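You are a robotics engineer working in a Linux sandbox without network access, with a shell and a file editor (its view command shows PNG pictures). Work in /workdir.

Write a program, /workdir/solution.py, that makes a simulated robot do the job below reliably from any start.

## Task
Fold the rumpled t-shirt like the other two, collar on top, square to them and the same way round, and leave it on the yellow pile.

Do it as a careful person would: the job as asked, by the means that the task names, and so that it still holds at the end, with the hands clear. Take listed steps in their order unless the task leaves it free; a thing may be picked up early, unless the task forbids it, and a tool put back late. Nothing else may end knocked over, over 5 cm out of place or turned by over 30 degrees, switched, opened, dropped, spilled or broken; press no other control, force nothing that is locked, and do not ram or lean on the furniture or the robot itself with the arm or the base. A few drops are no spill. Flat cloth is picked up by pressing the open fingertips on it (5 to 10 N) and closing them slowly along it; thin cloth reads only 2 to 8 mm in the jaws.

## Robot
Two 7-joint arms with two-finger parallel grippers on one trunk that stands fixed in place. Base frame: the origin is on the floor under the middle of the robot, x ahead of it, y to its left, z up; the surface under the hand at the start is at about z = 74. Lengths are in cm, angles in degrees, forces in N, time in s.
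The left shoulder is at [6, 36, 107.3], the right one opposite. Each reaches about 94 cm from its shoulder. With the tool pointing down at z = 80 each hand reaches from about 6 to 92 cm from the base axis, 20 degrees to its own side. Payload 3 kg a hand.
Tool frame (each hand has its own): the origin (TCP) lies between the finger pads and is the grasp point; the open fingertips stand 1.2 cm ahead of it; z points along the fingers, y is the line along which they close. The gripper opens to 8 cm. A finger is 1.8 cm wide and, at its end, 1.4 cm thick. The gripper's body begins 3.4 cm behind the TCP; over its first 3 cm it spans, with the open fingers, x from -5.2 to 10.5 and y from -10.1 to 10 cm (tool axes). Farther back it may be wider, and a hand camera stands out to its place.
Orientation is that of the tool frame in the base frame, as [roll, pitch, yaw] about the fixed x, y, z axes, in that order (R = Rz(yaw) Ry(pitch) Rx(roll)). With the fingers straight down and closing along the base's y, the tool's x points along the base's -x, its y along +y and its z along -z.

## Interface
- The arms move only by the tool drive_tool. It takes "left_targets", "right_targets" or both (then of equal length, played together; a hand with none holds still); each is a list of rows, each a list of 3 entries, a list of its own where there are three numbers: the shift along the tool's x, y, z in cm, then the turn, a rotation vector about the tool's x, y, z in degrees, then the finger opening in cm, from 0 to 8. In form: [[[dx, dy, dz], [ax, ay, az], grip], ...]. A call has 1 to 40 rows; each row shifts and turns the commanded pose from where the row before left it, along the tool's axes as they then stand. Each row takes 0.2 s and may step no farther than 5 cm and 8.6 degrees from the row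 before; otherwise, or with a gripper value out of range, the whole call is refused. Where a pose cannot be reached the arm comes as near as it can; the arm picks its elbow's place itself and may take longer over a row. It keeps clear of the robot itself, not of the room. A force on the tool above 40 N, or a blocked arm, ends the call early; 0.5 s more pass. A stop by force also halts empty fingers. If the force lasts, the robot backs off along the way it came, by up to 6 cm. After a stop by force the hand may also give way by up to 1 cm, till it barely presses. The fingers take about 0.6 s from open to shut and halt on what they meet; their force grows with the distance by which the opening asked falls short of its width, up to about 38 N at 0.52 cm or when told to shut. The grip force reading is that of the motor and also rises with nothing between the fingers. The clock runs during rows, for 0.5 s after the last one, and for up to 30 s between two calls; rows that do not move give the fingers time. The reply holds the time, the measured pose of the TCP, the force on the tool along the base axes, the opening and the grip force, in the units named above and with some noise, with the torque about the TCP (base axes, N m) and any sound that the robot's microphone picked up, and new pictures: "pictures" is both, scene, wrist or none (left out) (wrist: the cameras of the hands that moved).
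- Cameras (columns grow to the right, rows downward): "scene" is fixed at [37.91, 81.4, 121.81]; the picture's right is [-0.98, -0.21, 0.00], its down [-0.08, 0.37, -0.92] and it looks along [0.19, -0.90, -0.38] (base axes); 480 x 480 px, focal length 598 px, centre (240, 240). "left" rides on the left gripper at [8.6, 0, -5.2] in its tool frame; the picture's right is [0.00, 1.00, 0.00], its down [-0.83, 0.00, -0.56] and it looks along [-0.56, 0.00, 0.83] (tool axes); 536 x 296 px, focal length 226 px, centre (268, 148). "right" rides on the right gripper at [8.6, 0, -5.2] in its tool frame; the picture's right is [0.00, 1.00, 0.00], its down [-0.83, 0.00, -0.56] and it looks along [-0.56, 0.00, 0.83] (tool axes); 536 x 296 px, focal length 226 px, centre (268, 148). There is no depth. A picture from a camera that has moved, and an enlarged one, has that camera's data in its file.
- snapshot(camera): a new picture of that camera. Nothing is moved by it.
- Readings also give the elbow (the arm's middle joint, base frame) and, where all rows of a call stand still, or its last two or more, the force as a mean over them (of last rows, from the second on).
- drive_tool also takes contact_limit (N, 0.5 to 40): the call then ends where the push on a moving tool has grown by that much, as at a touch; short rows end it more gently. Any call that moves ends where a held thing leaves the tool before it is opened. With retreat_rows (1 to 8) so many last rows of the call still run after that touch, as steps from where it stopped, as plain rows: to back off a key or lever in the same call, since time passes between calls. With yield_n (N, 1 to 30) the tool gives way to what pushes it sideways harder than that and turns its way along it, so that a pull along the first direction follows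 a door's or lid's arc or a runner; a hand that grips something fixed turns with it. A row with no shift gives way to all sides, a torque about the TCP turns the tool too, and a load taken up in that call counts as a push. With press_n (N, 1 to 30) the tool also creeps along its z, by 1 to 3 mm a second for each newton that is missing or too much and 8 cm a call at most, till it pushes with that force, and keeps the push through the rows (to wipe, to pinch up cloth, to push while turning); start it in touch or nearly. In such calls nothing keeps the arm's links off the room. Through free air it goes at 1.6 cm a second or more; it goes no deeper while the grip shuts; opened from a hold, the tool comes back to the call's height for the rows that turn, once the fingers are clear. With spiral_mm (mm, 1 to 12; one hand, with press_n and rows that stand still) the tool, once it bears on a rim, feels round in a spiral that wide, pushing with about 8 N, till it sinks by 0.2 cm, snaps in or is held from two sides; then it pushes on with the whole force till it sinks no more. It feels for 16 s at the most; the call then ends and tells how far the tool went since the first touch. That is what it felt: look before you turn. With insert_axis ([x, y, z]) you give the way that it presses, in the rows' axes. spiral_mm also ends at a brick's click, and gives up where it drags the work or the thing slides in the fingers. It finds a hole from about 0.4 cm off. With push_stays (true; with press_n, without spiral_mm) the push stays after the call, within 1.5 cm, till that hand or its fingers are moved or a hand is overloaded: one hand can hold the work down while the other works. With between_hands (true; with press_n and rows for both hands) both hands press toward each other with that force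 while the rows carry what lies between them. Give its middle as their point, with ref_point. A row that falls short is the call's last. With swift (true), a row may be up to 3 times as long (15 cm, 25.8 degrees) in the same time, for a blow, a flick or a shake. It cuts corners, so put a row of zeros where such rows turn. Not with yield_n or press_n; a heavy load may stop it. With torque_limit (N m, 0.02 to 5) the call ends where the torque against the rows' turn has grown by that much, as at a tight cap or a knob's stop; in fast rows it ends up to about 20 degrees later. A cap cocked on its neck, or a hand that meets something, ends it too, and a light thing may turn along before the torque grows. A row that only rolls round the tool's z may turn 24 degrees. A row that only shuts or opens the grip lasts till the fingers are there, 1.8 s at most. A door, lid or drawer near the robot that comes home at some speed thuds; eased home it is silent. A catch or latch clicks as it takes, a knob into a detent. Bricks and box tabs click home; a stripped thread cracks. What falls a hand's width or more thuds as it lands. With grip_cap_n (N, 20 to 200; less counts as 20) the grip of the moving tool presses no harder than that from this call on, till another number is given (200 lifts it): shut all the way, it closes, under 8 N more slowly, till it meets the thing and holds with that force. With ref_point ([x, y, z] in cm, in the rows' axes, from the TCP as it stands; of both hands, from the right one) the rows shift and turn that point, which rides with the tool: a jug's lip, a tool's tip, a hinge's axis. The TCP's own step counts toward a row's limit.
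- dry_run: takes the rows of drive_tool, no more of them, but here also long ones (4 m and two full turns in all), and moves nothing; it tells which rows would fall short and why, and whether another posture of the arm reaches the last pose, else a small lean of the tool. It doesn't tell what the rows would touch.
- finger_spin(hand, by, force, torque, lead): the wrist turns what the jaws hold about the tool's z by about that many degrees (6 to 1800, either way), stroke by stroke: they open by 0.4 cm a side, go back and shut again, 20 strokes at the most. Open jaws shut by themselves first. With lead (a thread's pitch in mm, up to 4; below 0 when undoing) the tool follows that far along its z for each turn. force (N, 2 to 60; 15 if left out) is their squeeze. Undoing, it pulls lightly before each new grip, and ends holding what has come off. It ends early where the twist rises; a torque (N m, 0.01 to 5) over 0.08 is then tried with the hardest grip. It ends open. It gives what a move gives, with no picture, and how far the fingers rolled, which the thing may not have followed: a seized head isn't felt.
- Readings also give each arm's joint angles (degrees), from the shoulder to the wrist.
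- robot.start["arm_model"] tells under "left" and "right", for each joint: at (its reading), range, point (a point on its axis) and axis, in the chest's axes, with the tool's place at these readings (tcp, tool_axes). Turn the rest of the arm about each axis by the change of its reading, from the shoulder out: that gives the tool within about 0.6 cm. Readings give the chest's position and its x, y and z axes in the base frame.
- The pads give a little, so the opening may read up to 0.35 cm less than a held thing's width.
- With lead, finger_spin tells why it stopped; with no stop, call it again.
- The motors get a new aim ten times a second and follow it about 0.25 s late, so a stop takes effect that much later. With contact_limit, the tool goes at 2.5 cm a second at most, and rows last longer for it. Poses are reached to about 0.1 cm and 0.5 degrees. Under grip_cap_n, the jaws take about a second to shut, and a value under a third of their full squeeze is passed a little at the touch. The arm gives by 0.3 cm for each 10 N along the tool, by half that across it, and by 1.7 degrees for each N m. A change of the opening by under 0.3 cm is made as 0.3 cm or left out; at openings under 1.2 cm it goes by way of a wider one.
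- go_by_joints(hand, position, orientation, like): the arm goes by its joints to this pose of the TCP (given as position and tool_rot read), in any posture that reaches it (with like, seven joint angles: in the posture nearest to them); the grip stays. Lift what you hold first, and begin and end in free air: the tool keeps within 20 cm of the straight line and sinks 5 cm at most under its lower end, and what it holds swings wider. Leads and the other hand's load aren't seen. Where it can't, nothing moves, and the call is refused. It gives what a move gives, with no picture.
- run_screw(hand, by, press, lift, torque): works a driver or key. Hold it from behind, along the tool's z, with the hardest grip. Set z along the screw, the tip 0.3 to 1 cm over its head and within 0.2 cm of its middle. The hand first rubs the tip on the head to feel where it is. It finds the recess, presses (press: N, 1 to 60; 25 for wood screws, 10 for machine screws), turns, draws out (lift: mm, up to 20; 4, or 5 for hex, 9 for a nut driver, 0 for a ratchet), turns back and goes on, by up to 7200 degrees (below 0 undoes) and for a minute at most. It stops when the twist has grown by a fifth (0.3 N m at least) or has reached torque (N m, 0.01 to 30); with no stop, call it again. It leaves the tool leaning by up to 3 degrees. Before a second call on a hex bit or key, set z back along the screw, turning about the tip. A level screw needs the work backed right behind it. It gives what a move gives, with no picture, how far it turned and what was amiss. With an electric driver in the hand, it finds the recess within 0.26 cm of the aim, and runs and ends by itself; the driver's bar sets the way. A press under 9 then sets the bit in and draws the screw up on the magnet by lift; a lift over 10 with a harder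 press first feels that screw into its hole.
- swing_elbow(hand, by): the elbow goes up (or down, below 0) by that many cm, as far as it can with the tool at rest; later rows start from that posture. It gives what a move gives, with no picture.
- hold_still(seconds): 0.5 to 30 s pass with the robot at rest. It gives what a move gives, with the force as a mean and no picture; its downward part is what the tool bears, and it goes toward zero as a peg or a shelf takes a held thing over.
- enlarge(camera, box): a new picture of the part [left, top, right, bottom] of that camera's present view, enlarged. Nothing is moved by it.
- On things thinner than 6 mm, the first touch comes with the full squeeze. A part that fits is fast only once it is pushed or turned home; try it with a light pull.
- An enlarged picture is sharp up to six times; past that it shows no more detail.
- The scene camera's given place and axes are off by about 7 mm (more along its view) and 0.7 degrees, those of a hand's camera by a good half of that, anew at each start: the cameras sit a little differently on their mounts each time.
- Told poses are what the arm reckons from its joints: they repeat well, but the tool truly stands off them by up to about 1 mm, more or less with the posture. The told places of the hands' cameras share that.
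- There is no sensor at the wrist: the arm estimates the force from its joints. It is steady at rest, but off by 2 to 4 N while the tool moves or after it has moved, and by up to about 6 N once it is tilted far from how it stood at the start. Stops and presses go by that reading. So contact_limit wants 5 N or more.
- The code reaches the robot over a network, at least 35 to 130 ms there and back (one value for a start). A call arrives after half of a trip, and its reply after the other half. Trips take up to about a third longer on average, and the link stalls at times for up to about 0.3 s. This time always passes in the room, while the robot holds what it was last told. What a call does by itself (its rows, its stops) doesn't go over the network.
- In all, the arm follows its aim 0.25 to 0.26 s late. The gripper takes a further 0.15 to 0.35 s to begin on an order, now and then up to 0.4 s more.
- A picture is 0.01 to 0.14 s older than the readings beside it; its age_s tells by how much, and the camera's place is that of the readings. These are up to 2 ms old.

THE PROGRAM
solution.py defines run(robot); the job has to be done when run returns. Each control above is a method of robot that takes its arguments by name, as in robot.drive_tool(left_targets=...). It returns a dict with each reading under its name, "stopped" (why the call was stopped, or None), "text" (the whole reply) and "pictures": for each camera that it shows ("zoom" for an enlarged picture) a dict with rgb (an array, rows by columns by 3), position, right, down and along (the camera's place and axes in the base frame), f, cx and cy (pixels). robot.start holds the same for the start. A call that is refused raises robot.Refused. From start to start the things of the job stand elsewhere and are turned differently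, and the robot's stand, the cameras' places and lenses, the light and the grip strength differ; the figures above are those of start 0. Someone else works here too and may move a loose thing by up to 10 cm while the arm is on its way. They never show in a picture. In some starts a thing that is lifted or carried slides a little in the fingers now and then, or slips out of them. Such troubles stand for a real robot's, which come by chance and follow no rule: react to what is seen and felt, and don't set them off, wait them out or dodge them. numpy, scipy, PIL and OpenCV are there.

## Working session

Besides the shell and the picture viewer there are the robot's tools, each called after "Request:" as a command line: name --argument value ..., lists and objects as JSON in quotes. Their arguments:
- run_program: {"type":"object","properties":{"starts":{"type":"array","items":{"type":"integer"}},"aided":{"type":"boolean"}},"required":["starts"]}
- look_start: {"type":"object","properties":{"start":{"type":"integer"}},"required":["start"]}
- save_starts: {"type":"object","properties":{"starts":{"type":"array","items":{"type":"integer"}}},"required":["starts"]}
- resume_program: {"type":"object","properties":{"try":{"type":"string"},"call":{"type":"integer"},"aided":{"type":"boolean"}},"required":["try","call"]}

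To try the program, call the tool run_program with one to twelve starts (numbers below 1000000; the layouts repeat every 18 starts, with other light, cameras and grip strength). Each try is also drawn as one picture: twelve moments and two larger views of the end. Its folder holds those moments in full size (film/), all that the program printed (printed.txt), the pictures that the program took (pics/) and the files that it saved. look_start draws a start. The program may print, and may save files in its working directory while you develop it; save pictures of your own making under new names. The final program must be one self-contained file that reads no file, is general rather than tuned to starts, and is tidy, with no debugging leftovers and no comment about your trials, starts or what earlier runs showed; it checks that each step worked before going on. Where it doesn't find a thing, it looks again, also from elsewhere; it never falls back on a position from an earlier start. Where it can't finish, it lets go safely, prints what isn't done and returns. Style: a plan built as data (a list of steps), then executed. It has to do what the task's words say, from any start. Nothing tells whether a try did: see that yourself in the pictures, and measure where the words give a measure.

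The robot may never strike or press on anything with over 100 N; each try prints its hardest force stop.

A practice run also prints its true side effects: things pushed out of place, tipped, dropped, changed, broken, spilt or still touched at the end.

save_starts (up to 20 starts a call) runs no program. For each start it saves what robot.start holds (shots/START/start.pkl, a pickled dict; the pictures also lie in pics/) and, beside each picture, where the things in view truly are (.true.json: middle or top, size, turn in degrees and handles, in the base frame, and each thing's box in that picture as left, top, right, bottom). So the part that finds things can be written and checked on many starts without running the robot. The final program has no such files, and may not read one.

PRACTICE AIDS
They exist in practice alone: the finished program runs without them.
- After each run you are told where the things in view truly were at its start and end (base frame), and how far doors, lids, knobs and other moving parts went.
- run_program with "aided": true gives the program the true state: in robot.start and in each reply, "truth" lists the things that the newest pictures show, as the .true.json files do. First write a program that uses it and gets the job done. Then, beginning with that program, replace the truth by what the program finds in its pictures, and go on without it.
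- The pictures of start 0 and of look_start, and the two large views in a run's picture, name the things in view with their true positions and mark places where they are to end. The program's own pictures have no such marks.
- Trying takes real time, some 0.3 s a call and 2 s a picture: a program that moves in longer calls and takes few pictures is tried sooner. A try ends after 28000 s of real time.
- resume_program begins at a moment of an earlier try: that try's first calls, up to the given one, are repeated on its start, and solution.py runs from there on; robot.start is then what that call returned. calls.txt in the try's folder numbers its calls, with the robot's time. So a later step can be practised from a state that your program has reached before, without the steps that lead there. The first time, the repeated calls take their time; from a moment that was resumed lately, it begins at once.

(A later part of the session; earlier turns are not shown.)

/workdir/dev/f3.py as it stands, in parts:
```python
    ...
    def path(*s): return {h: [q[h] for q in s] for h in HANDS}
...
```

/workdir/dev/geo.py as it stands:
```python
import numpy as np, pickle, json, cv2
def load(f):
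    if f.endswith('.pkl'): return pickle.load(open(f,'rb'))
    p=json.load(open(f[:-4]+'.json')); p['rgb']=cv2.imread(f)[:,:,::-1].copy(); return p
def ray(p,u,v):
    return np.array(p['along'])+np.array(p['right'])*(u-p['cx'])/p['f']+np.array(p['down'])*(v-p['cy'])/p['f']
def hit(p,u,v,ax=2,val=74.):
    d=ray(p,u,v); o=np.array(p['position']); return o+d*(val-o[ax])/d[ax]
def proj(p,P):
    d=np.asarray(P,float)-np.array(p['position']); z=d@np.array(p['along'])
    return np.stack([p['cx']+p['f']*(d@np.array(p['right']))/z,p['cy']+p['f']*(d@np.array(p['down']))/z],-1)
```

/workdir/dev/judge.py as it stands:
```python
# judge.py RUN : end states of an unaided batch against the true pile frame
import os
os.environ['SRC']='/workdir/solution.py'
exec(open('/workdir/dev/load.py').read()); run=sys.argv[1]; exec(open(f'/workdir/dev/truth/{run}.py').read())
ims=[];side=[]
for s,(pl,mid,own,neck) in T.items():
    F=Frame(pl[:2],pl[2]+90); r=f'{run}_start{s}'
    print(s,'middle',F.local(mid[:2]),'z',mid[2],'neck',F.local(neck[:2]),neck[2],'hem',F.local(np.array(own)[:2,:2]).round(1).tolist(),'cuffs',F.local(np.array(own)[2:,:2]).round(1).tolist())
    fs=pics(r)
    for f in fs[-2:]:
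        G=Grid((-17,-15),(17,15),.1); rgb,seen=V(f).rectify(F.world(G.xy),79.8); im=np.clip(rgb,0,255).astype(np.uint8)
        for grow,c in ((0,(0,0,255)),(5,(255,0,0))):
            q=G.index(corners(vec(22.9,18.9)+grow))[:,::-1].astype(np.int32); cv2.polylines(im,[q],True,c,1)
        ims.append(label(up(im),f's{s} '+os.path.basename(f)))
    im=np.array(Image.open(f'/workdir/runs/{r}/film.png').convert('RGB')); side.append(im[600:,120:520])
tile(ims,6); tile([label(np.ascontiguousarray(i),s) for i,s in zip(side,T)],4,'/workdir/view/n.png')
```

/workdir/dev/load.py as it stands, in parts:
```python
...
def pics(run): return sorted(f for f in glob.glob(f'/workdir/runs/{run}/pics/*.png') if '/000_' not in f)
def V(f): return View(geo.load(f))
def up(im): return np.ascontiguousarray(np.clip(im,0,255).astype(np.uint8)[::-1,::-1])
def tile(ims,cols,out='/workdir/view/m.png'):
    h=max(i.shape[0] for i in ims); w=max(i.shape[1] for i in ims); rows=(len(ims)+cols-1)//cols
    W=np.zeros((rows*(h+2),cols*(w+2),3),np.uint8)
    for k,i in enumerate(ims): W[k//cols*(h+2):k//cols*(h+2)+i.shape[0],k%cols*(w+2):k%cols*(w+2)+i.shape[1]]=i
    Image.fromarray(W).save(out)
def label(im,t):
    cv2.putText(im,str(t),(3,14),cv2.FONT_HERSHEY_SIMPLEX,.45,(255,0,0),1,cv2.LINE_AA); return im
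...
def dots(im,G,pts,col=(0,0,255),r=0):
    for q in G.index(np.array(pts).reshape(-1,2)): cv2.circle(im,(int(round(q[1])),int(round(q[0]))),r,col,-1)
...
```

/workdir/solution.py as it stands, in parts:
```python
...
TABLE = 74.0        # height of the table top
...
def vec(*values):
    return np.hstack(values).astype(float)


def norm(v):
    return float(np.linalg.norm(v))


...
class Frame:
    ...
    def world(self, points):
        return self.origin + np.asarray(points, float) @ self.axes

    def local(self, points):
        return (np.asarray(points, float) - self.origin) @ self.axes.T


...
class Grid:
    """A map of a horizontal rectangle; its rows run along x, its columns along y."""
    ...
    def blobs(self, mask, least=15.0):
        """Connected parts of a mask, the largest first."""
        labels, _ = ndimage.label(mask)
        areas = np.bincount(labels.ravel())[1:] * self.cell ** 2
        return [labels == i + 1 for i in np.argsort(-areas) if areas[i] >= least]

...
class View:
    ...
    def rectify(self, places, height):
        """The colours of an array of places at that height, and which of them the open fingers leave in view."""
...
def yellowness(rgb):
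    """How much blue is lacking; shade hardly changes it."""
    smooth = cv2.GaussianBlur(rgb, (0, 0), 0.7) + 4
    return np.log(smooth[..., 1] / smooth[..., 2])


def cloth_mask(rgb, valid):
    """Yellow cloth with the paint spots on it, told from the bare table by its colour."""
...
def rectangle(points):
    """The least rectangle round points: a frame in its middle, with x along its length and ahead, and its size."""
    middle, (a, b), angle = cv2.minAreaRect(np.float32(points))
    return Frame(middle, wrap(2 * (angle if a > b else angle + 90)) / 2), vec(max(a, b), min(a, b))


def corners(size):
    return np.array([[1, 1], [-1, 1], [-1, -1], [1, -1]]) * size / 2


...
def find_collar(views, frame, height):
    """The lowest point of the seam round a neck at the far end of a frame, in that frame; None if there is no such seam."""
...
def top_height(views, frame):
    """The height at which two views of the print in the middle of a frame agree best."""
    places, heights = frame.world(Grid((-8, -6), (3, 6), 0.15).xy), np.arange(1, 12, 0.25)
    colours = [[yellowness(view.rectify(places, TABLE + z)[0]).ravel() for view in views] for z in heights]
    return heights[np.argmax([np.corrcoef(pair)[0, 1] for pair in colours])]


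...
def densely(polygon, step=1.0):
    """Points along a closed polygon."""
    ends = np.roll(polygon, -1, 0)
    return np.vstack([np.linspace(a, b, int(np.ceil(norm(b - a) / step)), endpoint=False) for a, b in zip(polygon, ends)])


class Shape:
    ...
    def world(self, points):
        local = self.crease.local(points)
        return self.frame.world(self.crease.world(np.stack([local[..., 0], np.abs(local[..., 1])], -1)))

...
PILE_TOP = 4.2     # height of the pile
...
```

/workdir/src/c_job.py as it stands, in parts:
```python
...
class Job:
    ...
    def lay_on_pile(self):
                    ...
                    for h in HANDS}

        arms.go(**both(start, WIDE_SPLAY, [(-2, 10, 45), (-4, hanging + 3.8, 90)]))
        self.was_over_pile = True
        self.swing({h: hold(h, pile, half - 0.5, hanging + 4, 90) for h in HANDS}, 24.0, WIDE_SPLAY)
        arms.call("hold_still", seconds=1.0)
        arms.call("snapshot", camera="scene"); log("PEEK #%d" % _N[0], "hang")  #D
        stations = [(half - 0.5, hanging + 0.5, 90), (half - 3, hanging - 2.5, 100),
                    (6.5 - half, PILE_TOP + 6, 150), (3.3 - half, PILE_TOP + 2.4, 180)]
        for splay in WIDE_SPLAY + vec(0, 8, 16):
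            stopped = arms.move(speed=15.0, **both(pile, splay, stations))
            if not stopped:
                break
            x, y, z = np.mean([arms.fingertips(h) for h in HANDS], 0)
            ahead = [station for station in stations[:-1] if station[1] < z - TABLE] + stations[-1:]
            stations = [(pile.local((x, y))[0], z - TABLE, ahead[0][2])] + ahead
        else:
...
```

View /workdir/view/m.png

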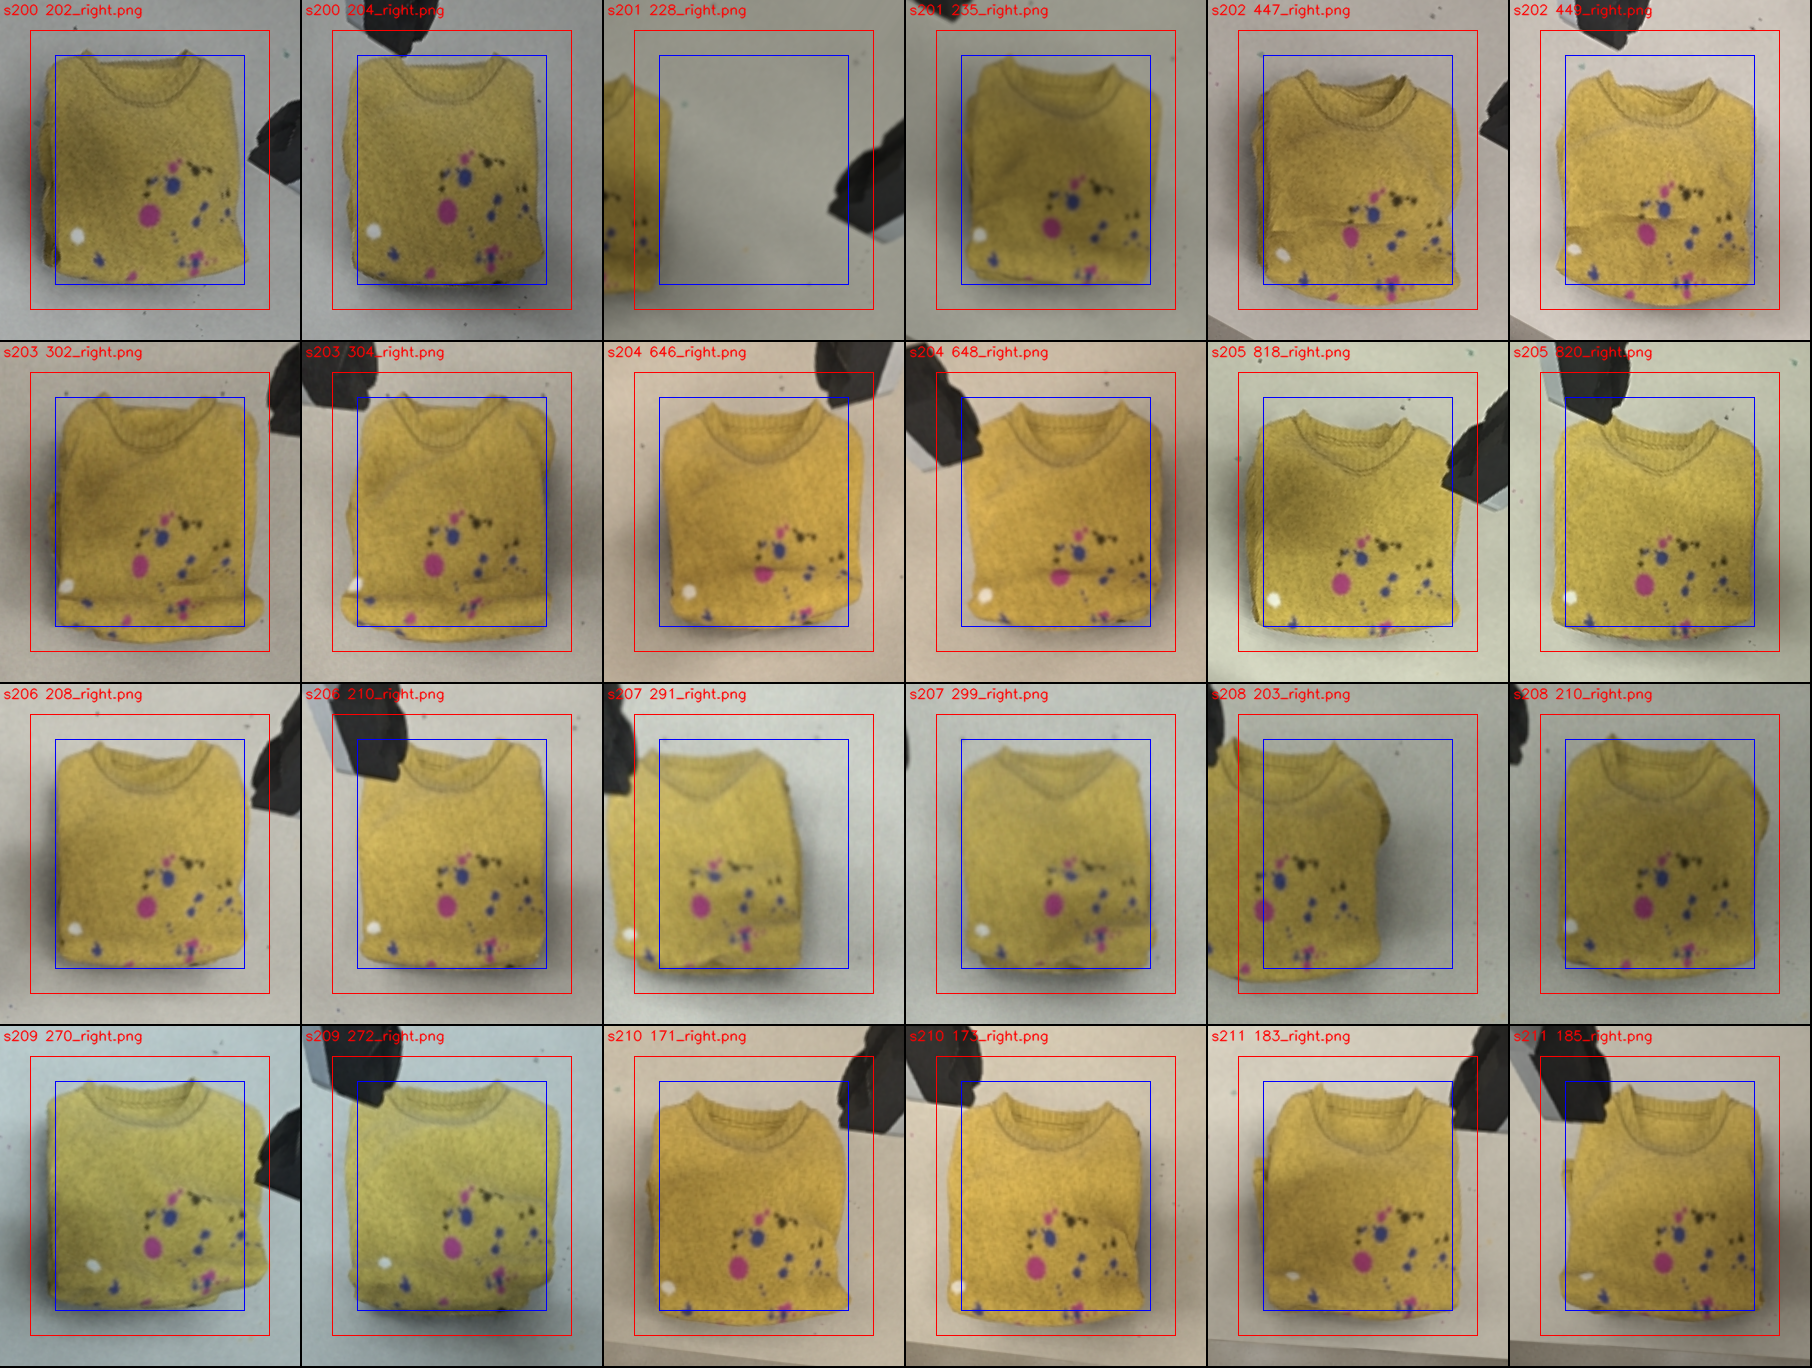

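View /workdir/view/n.png

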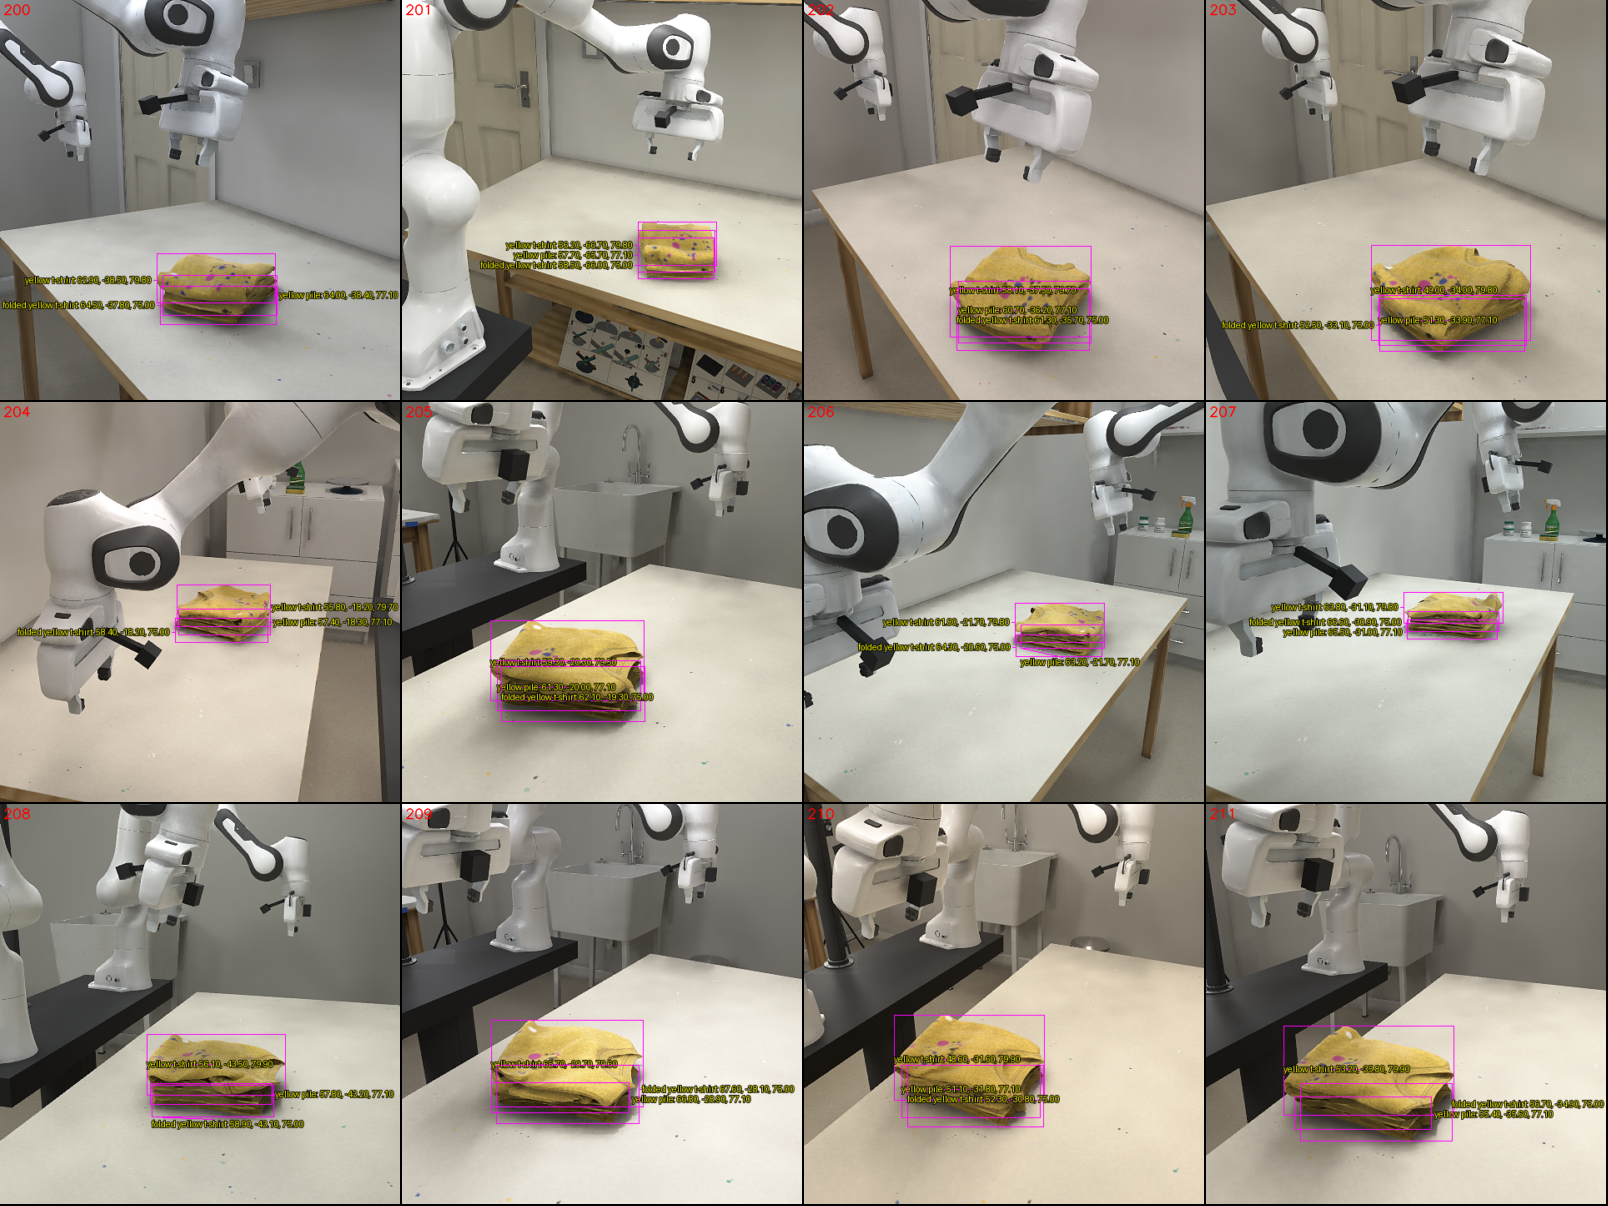

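```bash
cd /workdir && cp -r src old/src_v10 2>/dev/null; head -30 runs/043_start205/calls.txt; grep -n "hold_still" runs/043_start205/calls.txt; ls runs/043_start205/pics/*.png | wc -l; cat dev/insp.py | head -40
```

```text
1 2.4 s drive_tool
2 2.5 s snapshot
3 2.6 s snapshot
4 4.7 s drive_tool
5 4.8 s snapshot
6 7.1 s drive_tool
7 7.2 s snapshot
8 9.1 s drive_tool
9 11.3 s drive_tool
10 13.7 s drive_tool
11 17.1 s drive_tool
12 18.2 s hold_still
13 18.3 s snapshot
14 21.9 s drive_tool
15 22.0 s snapshot
16 24.2 s drive_tool
17 25.6 s drive_tool
18 28.0 s drive_tool
19 29.4 s drive_tool
20 31.8 s drive_tool
21 32.8 s drive_tool
22 34.8 s drive_tool
23 35.9 s hold_still
24 36.1 s snapshot
25 39.5 s drive_tool
26 39.6 s snapshot
27 41.0 s drive_tool
28 42.5 s drive_tool
29 45.7 s drive_tool
30 48.7 s drive_tool
12:12 18.2 s hold_still
23:23 35.9 s hold_still
53:53 87.1 s hold_still
63:63 101.8 s hold_still
209:209 364.2 s hold_still
236:236 413.8 s hold_still
246:246 431.2 s hold_still
256:256 445.2 s hold_still
367:367 640.8 s hold_still
397:397 691.9 s hold_still
407:407 709.0 s hold_still
417:417 725.3 s hold_still
427:427 739.9 s hold_still
437:437 755.7 s hold_still
464:464 800.2 s hold_still
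474:474 814.6 s hold_still
582:582 1014.1 s hold_still
611:611 1061.3 s hold_still
621:621 1076.2 s hold_still
631:631 1093.5 s hold_still
752:752 1318.3 s hold_still
155
# insp.py RUNS : the two inspection pictures of every stacking, with the side profiles
exec(open('/workdir/dev/load.py').read()); QUIET[0]=1; ims=[]
for run in sys.argv[1:]:
  for d in sorted(glob.glob(f'/workdir/runs/{run}_*'),key=lambda d:int(d.split('start')[1])):
    r=os.path.basename(d); L=open(d+'/log.txt').read()
    for m in re.finditer(r'STEP check how it lies.*?PILE #(\d+).*?PILE #(\d+)',L,re.S):
        pl=re.findall(r'^pile \[(.*?)\] (\S+) \[(.*?)\]',L[:m.start()],re.M)[-1]; pile=Frame([float(x) for x in pl[0].split()],float(pl[1])); size=vec([float(x) for x in pl[2].split()])
        j=mkjob(r); txt=''; halves=[]
        for side,n in zip((1,-1),m.groups()):
            p=P(r,int(n)); view=View(p); grid,_,cloth,_=j.table_view(view,PILE_TOP+2,.15,pile.origin,28)
            pts=min([grid.xy[b] for b in grid.blobs(cloth,150)],key=lambda q:norm(q.mean(0)-pile.origin))
            u,v=(pile.local(pts)*(1,side)).T
            fl=np.array([v[np.abs(u-a)<.5].max(initial=0) for a in np.arange(-10,10.1)])-size[1]/2
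            en=np.array([-u[np.abs(v-a)<.5].min(initial=0) for a in np.arange(0,8.1)])-size[0]/2
            txt+=' | side max %.1f med %.1f end max %.1f med %.1f'%(fl.max(),np.median(fl),en.max(),np.median(en))
            G=Grid((-15,-14),(16,14),.1); im=np.clip(view.rectify(pile.world(G.xy),TABLE+PILE_TOP+2)[0],0,255).astype(np.uint8)
            dots(im,G,densely(corners(size),.7),(0,0,255)); halves.append(im)
        t=tshirt(p)
        print(r,txt,'neck',pile.local(t['neck'][:2]) if t else '')
        ims.append(label(up(np.hstack([halves[1],halves[0]])),r[1:]+' top %.1f'%(t['top_z']-78.2 if t else 0)))
tile(ims,3)
```

```bash
cd /workdir && cat > dev/rej.py <<'EOF'
# rej.py RUN [starts]: for every stacking of an unaided run: flat shirt, strip, packet, bare pile, two inspection views; with the figures of inspect
import os
os.environ['SRC']='/workdir/solution.py'
exec(open('/workdir/dev/load.py').read()); run=sys.argv[1]; ims=[]
def pilepts(view,z,c):
    G=Grid(c-26,c+26,.15); rgb,seen=view.rectify(G.xy,TABLE+z); b=G.blobs(cloth_mask(rgb,seen),150)
    return min([G.xy[k] for k in b],key=lambda q:norm(q.mean(0)-c))
for d in sorted(glob.glob(f'/workdir/runs/{run}_*')):
    r=os.path.basename(d); s=r.split('start')[1]
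    if sys.argv[2:] and s not in sys.argv[2:]: continue
    calls=[l.split() for l in open(d+'/calls.txt')]; fs=pics(r); k=0; marks=[]
    for i,c in enumerate(calls):
        if c[3]=='snapshot': k+=1
        if c[3]=='hold_still' and calls[i+1][3]!='snapshot': marks.append((k,c[1]))
    assert k==len(fs),(k,len(fs))
    for k,t in marks:
        bare=V(fs[k-7]); c0=bare.origin[:2]+vec(4,0)
        pts=pilepts(bare,3.0,c0); frame,size=rectangle(pts); collar=find_collar([bare],frame,3.2)
        views=[V(f) for f in fs[k:k+2]]; txt=''
        for side,view in zip((1,-1),views):
            u,v=(frame.local(pilepts(view,PILE_TOP+2,frame.origin))*(1,side)).T
            fl=np.array([v[np.abs(u-a)<.5].max(initial=0) for a in np.arange(-10,11)])-size[1]/2
            txt+=' | max %.1f med %.1f stick %.1f rear %.1f'%(fl.max(),np.median(fl),fl.max()-np.median(fl),-u[v>0].min()-size[0]/2)
        col=find_collar(views,frame,PILE_TOP+2.5)
        print(s,t,size,txt,'collar',None if col is None else col-collar,'top',top_height(views,frame))
        for view,z in zip([bare]+views,(3.2,6.2,6.2)):
            G=Grid((-16,-14),(16,14),.12); im=np.clip(view.rectify(frame.world(G.xy),TABLE+z)[0],0,255).astype(np.uint8)
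            dots(im,G,densely(corners(size),.7),(0,0,255)); 
            if z>4: ims.append(label(up(im),f'{s} {t}s'))
tile(ims,6)
EOF
python3 dev/rej.py 043; python3 dev/rej.py 043 202 204 205 >/dev/null
```

```text
Traceback (most recent call last):
  File "/workdir/dev/rej.py", line 21, in <module>
    u,v=(frame.local(pilepts(view,PILE_TOP+2,frame.origin))*(1,side)).T
                     ~~~~~~~^^^^^^^^^^^^^^^^^^^^^^^^^^^^^^
  File "/workdir/dev/rej.py", line 7, in pilepts
    return min([G.xy[k] for k in b],key=lambda q:norm(q.mean(0)-c))
ValueError: min() iterable argument is empty
Traceback (most recent call last):
  File "/workdir/dev/rej.py", line 21, in <module>
    u,v=(frame.local(pilepts(view,PILE_TOP+2,frame.origin))*(1,side)).T
                     ~~~~~~~^^^^^^^^^^^^^^^^^^^^^^^^^^^^^^
  File "/workdir/dev/rej.py", line 7, in pilepts
    return min([G.xy[k] for k in b],key=lambda q:norm(q.mean(0)-c))
ValueError: min() iterable argument is empty
```

```bash
cd /workdir && tail -32 runs/043_start200/calls.txt; ls runs/043_start200/pics/*.png | tail -12
```

```text
139 227.1 s drive_tool
140 228.7 s drive_tool
141 231.8 s drive_tool
142 236.6 s drive_tool
143 237.8 s drive_tool
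144 243.4 s drive_tool
145 246.0 s drive_tool
146 248.9 s drive_tool
147 253.2 s go_by_joints
148 253.2 s snapshot
149 255.4 s drive_tool
150 260.6 s go_by_joints
151 260.6 s snapshot
152 263.1 s drive_tool
153 263.2 s snapshot
154 263.2 s snapshot
155 264.0 s drive_tool
156 265.6 s drive_tool
157 267.5 s drive_tool
158 270.6 s drive_tool
159 272.7 s drive_tool
160 276.3 s drive_tool
161 277.7 s swing_elbow
162 279.3 s hold_still
163 283.2 s drive_tool
164 284.6 s drive_tool
165 285.9 s drive_tool
166 289.3 s drive_tool
167 290.8 s go_by_joints
168 290.9 s snapshot
169 293.1 s drive_tool
170 293.1 s snapshot
runs/043_start200/pics/139_left.png
runs/043_start200/pics/143_right.png
runs/043_start200/pics/150_left.png
runs/043_start200/pics/163_left.png
runs/043_start200/pics/166_left.png
runs/043_start200/pics/167_right.png
runs/043_start200/pics/180_left.png
runs/043_start200/pics/183_right.png
runs/043_start200/pics/185_left.png
runs/043_start200/pics/186_right.png
runs/043_start200/pics/202_right.png
runs/043_start200/pics/204_right.png
```

```bash
cd /workdir && sed -i 's/bare=V(fs\[k-7\])/bare=V(fs[k-3])/' dev/rej.py && python3 dev/rej.py 043; python3 dev/rej.py 043 202 204 205 >/dev/null
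```

```text
200 279.3 [22.2 18.7]  | max 1.4 med 0.8 stick 0.6 rear 0.4 | max 0.2 med -0.6 stick 0.8 rear 0.7 collar [1.5 0.5] top 7.75
201 330.2 [22.2 18.3]  | max 0.7 med 0.3 stick 0.4 rear 0.1 | max 0.8 med -0.2 stick 1.0 rear 0.5 collar [ 0.6 -1.2] top 7.75
202 372.4 [22.3 18.8]  | max 2.5 med 1.1 stick 1.4 rear 1.4 | max 1.6 med 1.2 stick 0.4 rear 1.7 collar [-0.3 -0.8] top 6.5
202 680.5 [22.3 18.7]  | max 1.1 med 0.5 stick 0.6 rear 2.0 | max 0.1 med -0.3 stick 0.4 rear 2.2 collar [-0.6 -0.5] top 7.5
203 408.2 [22.7 18.9]  | max 0.8 med -0.2 stick 1.0 rear 1.5 | max 0.5 med -0.2 stick 0.6 rear 1.4 collar [1.4 0.2] top 7.75
204 296.0 [22.  18.2]  | max 0.1 med -0.5 stick 0.5 rear 0.6 | max 2.0 med 1.5 stick 0.6 rear 0.7 collar [-0.1 -2.3] top 7.75
204 616.4 [21.9 18.2]  | max 2.1 med 0.7 stick 1.4 rear 0.5 | max 3.1 med 2.2 stick 0.9 rear 0.9 collar [ 3.5 -1.8] top 5.75
204 990.1 [22.1 18.2]  | max 0.2 med -0.3 stick 0.5 rear 0.7 | max 1.3 med 1.0 stick 0.3 rear 0.7 collar [ 0.  -1.1] top 6.75
205 364.2 [21.9 18.3]  | max 1.1 med 0.9 stick 0.2 rear 1.1 | max 0.5 med -0.3 stick 0.9 rear 1.5 collar [-1.8  0.2] top 6.25
205 640.8 [21.8 18.6]  | max 2.2 med 2.0 stick 0.2 rear 1.1 | max 1.7 med 0.9 stick 0.8 rear 1.4 collar [-0.1  1.2] top 6.0
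205 1014.1 [21.8 18.4]  | max 2.5 med 1.6 stick 0.8 rear 1.7 | max -0.1 med -0.5 stick 0.4 rear 2.0 collar [-2.1  1.7] top 6.5
205 1318.3 [21.8 18.4]  | max 1.6 med 1.2 stick 0.4 rear 1.0 | max 1.4 med 0.6 stick 0.8 rear 1.3 collar [ 0.  -0.2] top 6.0
206 293.8 [21.9 18.1]  | max 0.5 med 0.4 stick 0.1 rear 0.3 | max 0.2 med 0.0 stick 0.2 rear 0.5 collar [1.2 0.6] top 6.75
207 420.4 [22.1 18.3]  | max 0.2 med -0.2 stick 0.4 rear 0.5 | max 0.5 med 0.2 stick 0.3 rear 0.8 collar [ 0.9 -0.5] top 7.25
208 271.5 [21.9 18.2]  | max 0.9 med 0.7 stick 0.2 rear 1.1 | max 1.7 med 0.4 stick 1.3 rear 1.2 collar [0.9 0.6] top 7.0
209 393.8 [22.2 18.9]  | max 0.7 med 0.6 stick 0.2 rear 0.3 | max 1.3 med 0.9 stick 0.4 rear 1.1 collar [1.5 1.4] top 7.0
210 230.4 [22.1 18.3]  | max 1.1 med 0.5 stick 0.6 rear 1.3 | max -0.0 med -0.4 stick 0.4 rear 1.4 collar [ 0.2 -0.2] top 7.25
211 241.2 [21.8 18.1]  | max 1.6 med 0.8 stick 0.8 rear 0.7 | max 1.0 med 0.8 stick 0.2 rear 1.2 collar [-0.3 -1.5] top 6.5
```

View /workdir/view/m.png

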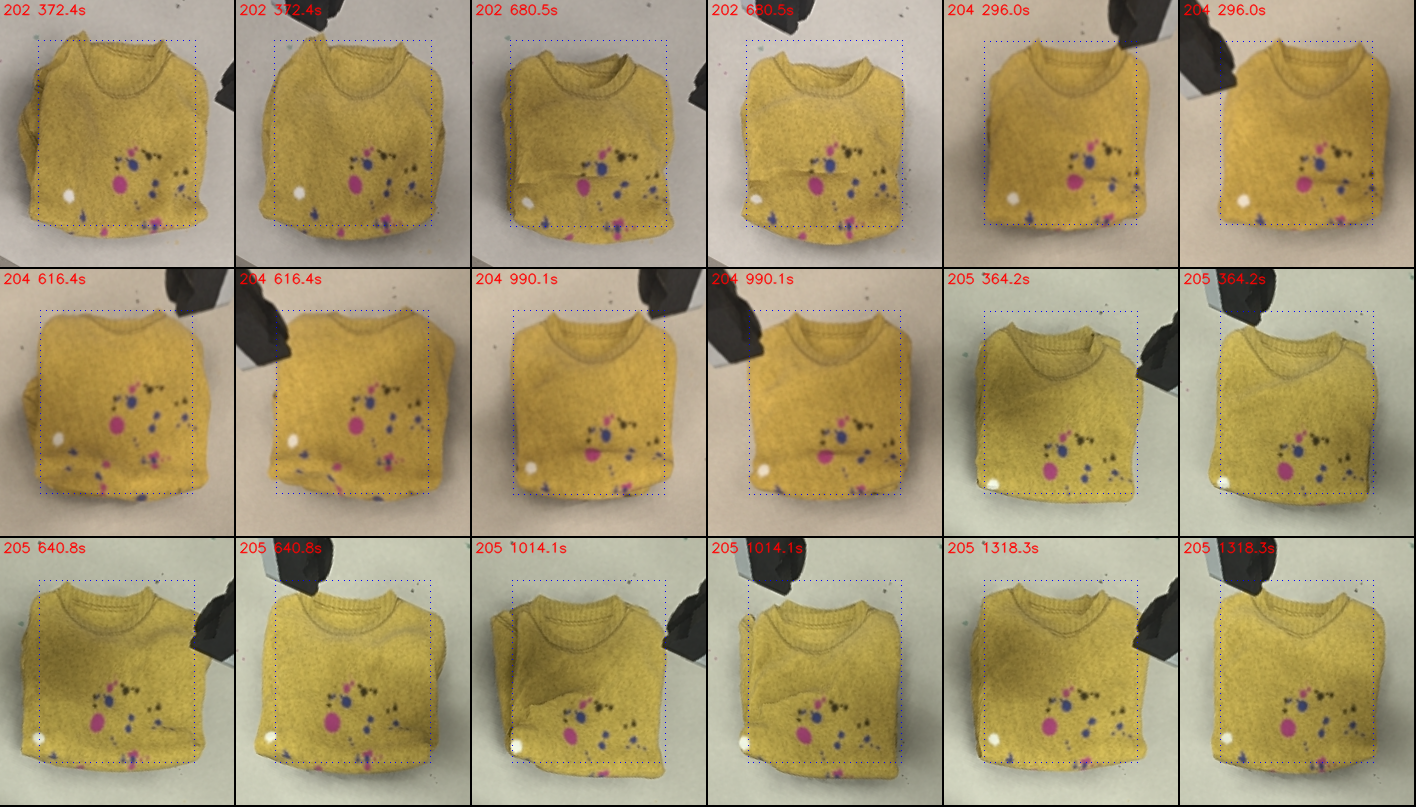

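```bash
cd /workdir && cat > dev/sides.py <<'EOF'
# sides.py RUN : enlarged last scene frame of every start
import sys,glob,os,numpy as np,cv2
from PIL import Image
os.environ['SRC']='/workdir/solution.py'
exec(open('/workdir/dev/load.py').read()); ims=[]
for d in sorted(glob.glob(f'/workdir/runs/{sys.argv[1]}_*')):
    im=np.array(Image.open(sorted(glob.glob(d+'/film/11_*.png'))[0]).convert('RGB'))
    y=yellowness(im.astype(np.float32)); m=ndimage.binary_opening((y>np.median(y)+.5)&(im[...,0]<1.35*im[...,1].astype(float)),iterations=3); lab,n=ndimage.label(m); k=1+np.argmax(np.bincount(lab.ravel())[1:])
    r,c=np.nonzero(lab==k); h=int((c.max()-c.min())*.6); r0,c0=(r.max()+r.min())//2,(c.max()+c.min())//2
    crop=im[max(0,r0-int(h*.75)):r0+int(h*.75),max(0,c0-h):c0+h]
    ims.append(label(cv2.resize(crop,(440,330),interpolation=cv2.INTER_CUBIC),d[-3:]))
tile(ims,4)
EOF
python3 dev/sides.py 043
```

```text
(no output)
```

View /workdir/view/m.png

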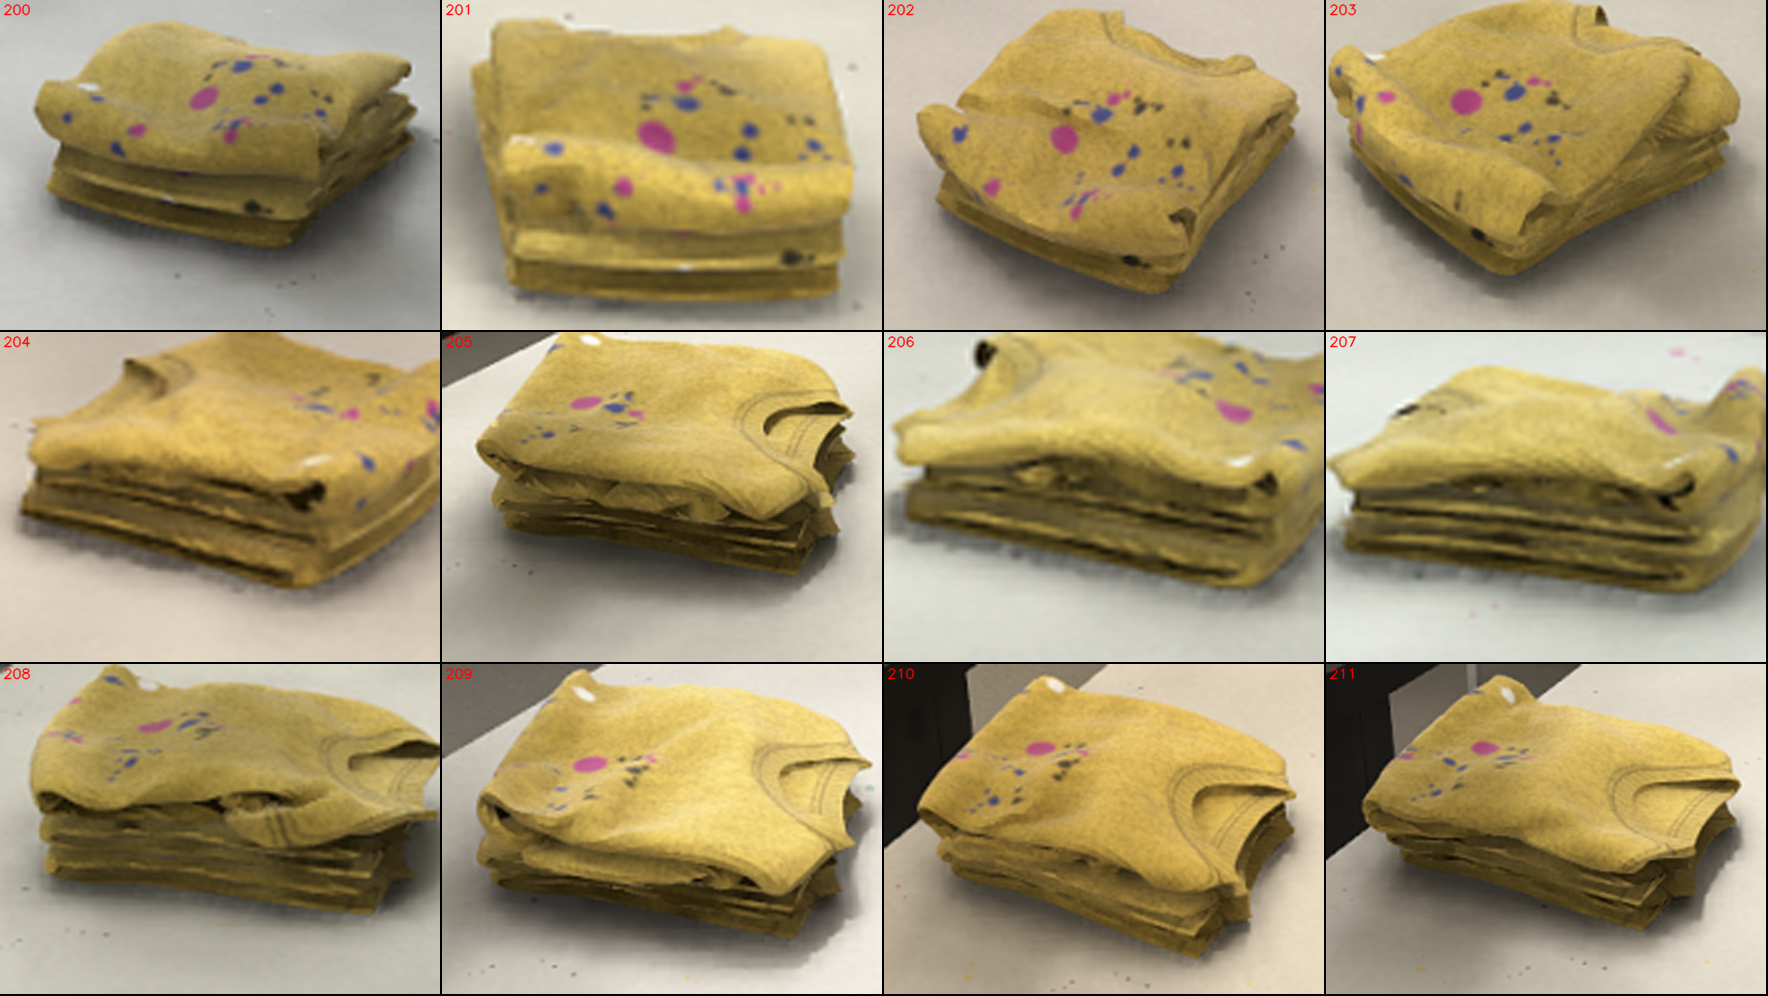

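```bash
cd /workdir && grep -n "6.5 - half" src/c_job.py && sed -i 's/(6.5 - half, PILE_TOP + 6, 150), (3.3 - half, PILE_TOP + 2.4, 180)/(7 - half, PILE_TOP + 6, 150), (4 - half, PILE_TOP + 2.4, 180)/' src/c_job.py && cat dev/final.sh && dev/final.sh; diff solution.py old/final_1.py; cp solution.py old/final_2.py; md5sum solution.py; head -20 dev/mock.py
```

```text
654:                    (6.5 - half, PILE_TOP + 6, 150), (3.3 - half, PILE_TOP + 2.4, 180)]
#!/bin/bash
# the final program: src without the debugging lines
cd /workdir
python3 - <<'PY'
import glob,re,ast,collections
parts=[''.join(l for l in open(f) if not l.rstrip().endswith('#D')).strip('\n') for f in sorted(glob.glob('src/*.py'))]
s='\n\n\n'.join(parts)+'\n'; open('solution.py','w').write(s)
for w in r'\blog\( \bpeek\( \bnote\( \bsave\( _N\b PAR\b traceback \bsys\b truth pickle open\('.split():
    for l in s.split('\n'):
        if re.search(w,l) and 'np.log(' not in l: print('LEFT',l)
t=ast.parse(s); used=collections.Counter()
for n in ast.walk(t):
    if isinstance(n,ast.Name) and isinstance(n.ctx,ast.Load): used[n.id]+=1
    if isinstance(n,ast.Attribute) and isinstance(n.ctx,ast.Load): used[n.attr]+=1
for n in ast.walk(t):
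    name=n.name if isinstance(n,(ast.FunctionDef,ast.ClassDef)) else n.id if isinstance(n,ast.Name) and isinstance(n.ctx,ast.Store) else n.attr if isinstance(n,ast.Attribute) and isinstance(n.ctx,ast.Store) else None
    if name and not used[name] and not name.startswith('_'): print('UNUSED',name,n.lineno)
for f in ast.walk(t):
    if isinstance(f,ast.FunctionDef):
        loads={n.id for n in ast.walk(f) if isinstance(n,ast.Name) and isinstance(n.ctx,ast.Load)}
        for v in {n.id for n in ast.walk(f) if isinstance(n,ast.Name) and isinstance(n.ctx,ast.Store)}|{a.arg for a in f.args.args}:
            if v not in loads and v not in('_','self'): print('UNUSED LOCAL',f.name,v)
print(len(s.split('\n')),'lines; longest',max(map(len,s.split('\n'))), 'over 130:',sum(len(l)>130 for l in s.split('\n')))
PY
python3 -m py_compile solution.py && md5sum solution.py && date
UNUSED run 1399
1417 lines; longest 130 over 130: 0
3d1efdf7b45f8002727260dad3a2ad49  solution.py
1336c1336
<                     (7 - half, PILE_TOP + 6, 150), (4 - half, PILE_TOP + 2.4, 180)]
---
>                     (6.5 - half, PILE_TOP + 6, 150), (3.3 - half, PILE_TOP + 2.4, 180)]
3d1efdf7b45f8002727260dad3a2ad49  solution.py
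# offline smoke test: ideal kinematics, painted scene.  usage: mock.py LAYOUT [parity]
exec(open('/workdir/dev/load.py').read())
def note(*a): pass
def peek(*a): pass
def save(*a): pass
PAR.update(until=999,lean=30,lean2=20)
L=LAY[int(sys.argv[1])]; parity=len(sys.argv)<3; QUIET[0]=int(os.environ.get('Q',0))
SC={}
def disc(c,r): return np.array([c+r*heading(a)*(1+.15*np.sin(a/20)) for a in range(0,360,15)])
def rect(f,u0,u1,w): return f.world([[u0,w],[u1,w],[u1,-w],[u0,-w]])
PILE=Frame(L[3:5],L[5]); SC['polys']=[disc(vec(L[0]+22,L[4]+38),11)]; SC['spots']=[]; SC['top']=[]
class Robot:
    class Refused(Exception): pass
    def __init__(s):
        s.p={'left':vec(59,31,107),'right':vec(61,-21,110)}; s.r={h:tool() for h in HANDS}; s.w={h:8. for h in HANDS}; s.t=0; s.start=s.reply(); s.worst=0
    def reply(s,stopped=None,pics={}):
        d={'clock':s.t,'stopped':stopped,'text':'','pictures':pics}
        for h in HANDS: d.update({h+'_position':list(s.p[h]),h+'_tool_rot':list(s.r[h].as_euler('xyz',degrees=True)),h+'_grip_width':max(s.w[h],.3),h+'_finger_force':30,h+'_force':[0,0,0],h+'_joint angles':[0]*7})
        return d
    def drive_tool(s,left_targets=None,right_targets=None,swift=False,contact_limit=None,**k):
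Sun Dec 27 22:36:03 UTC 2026
```

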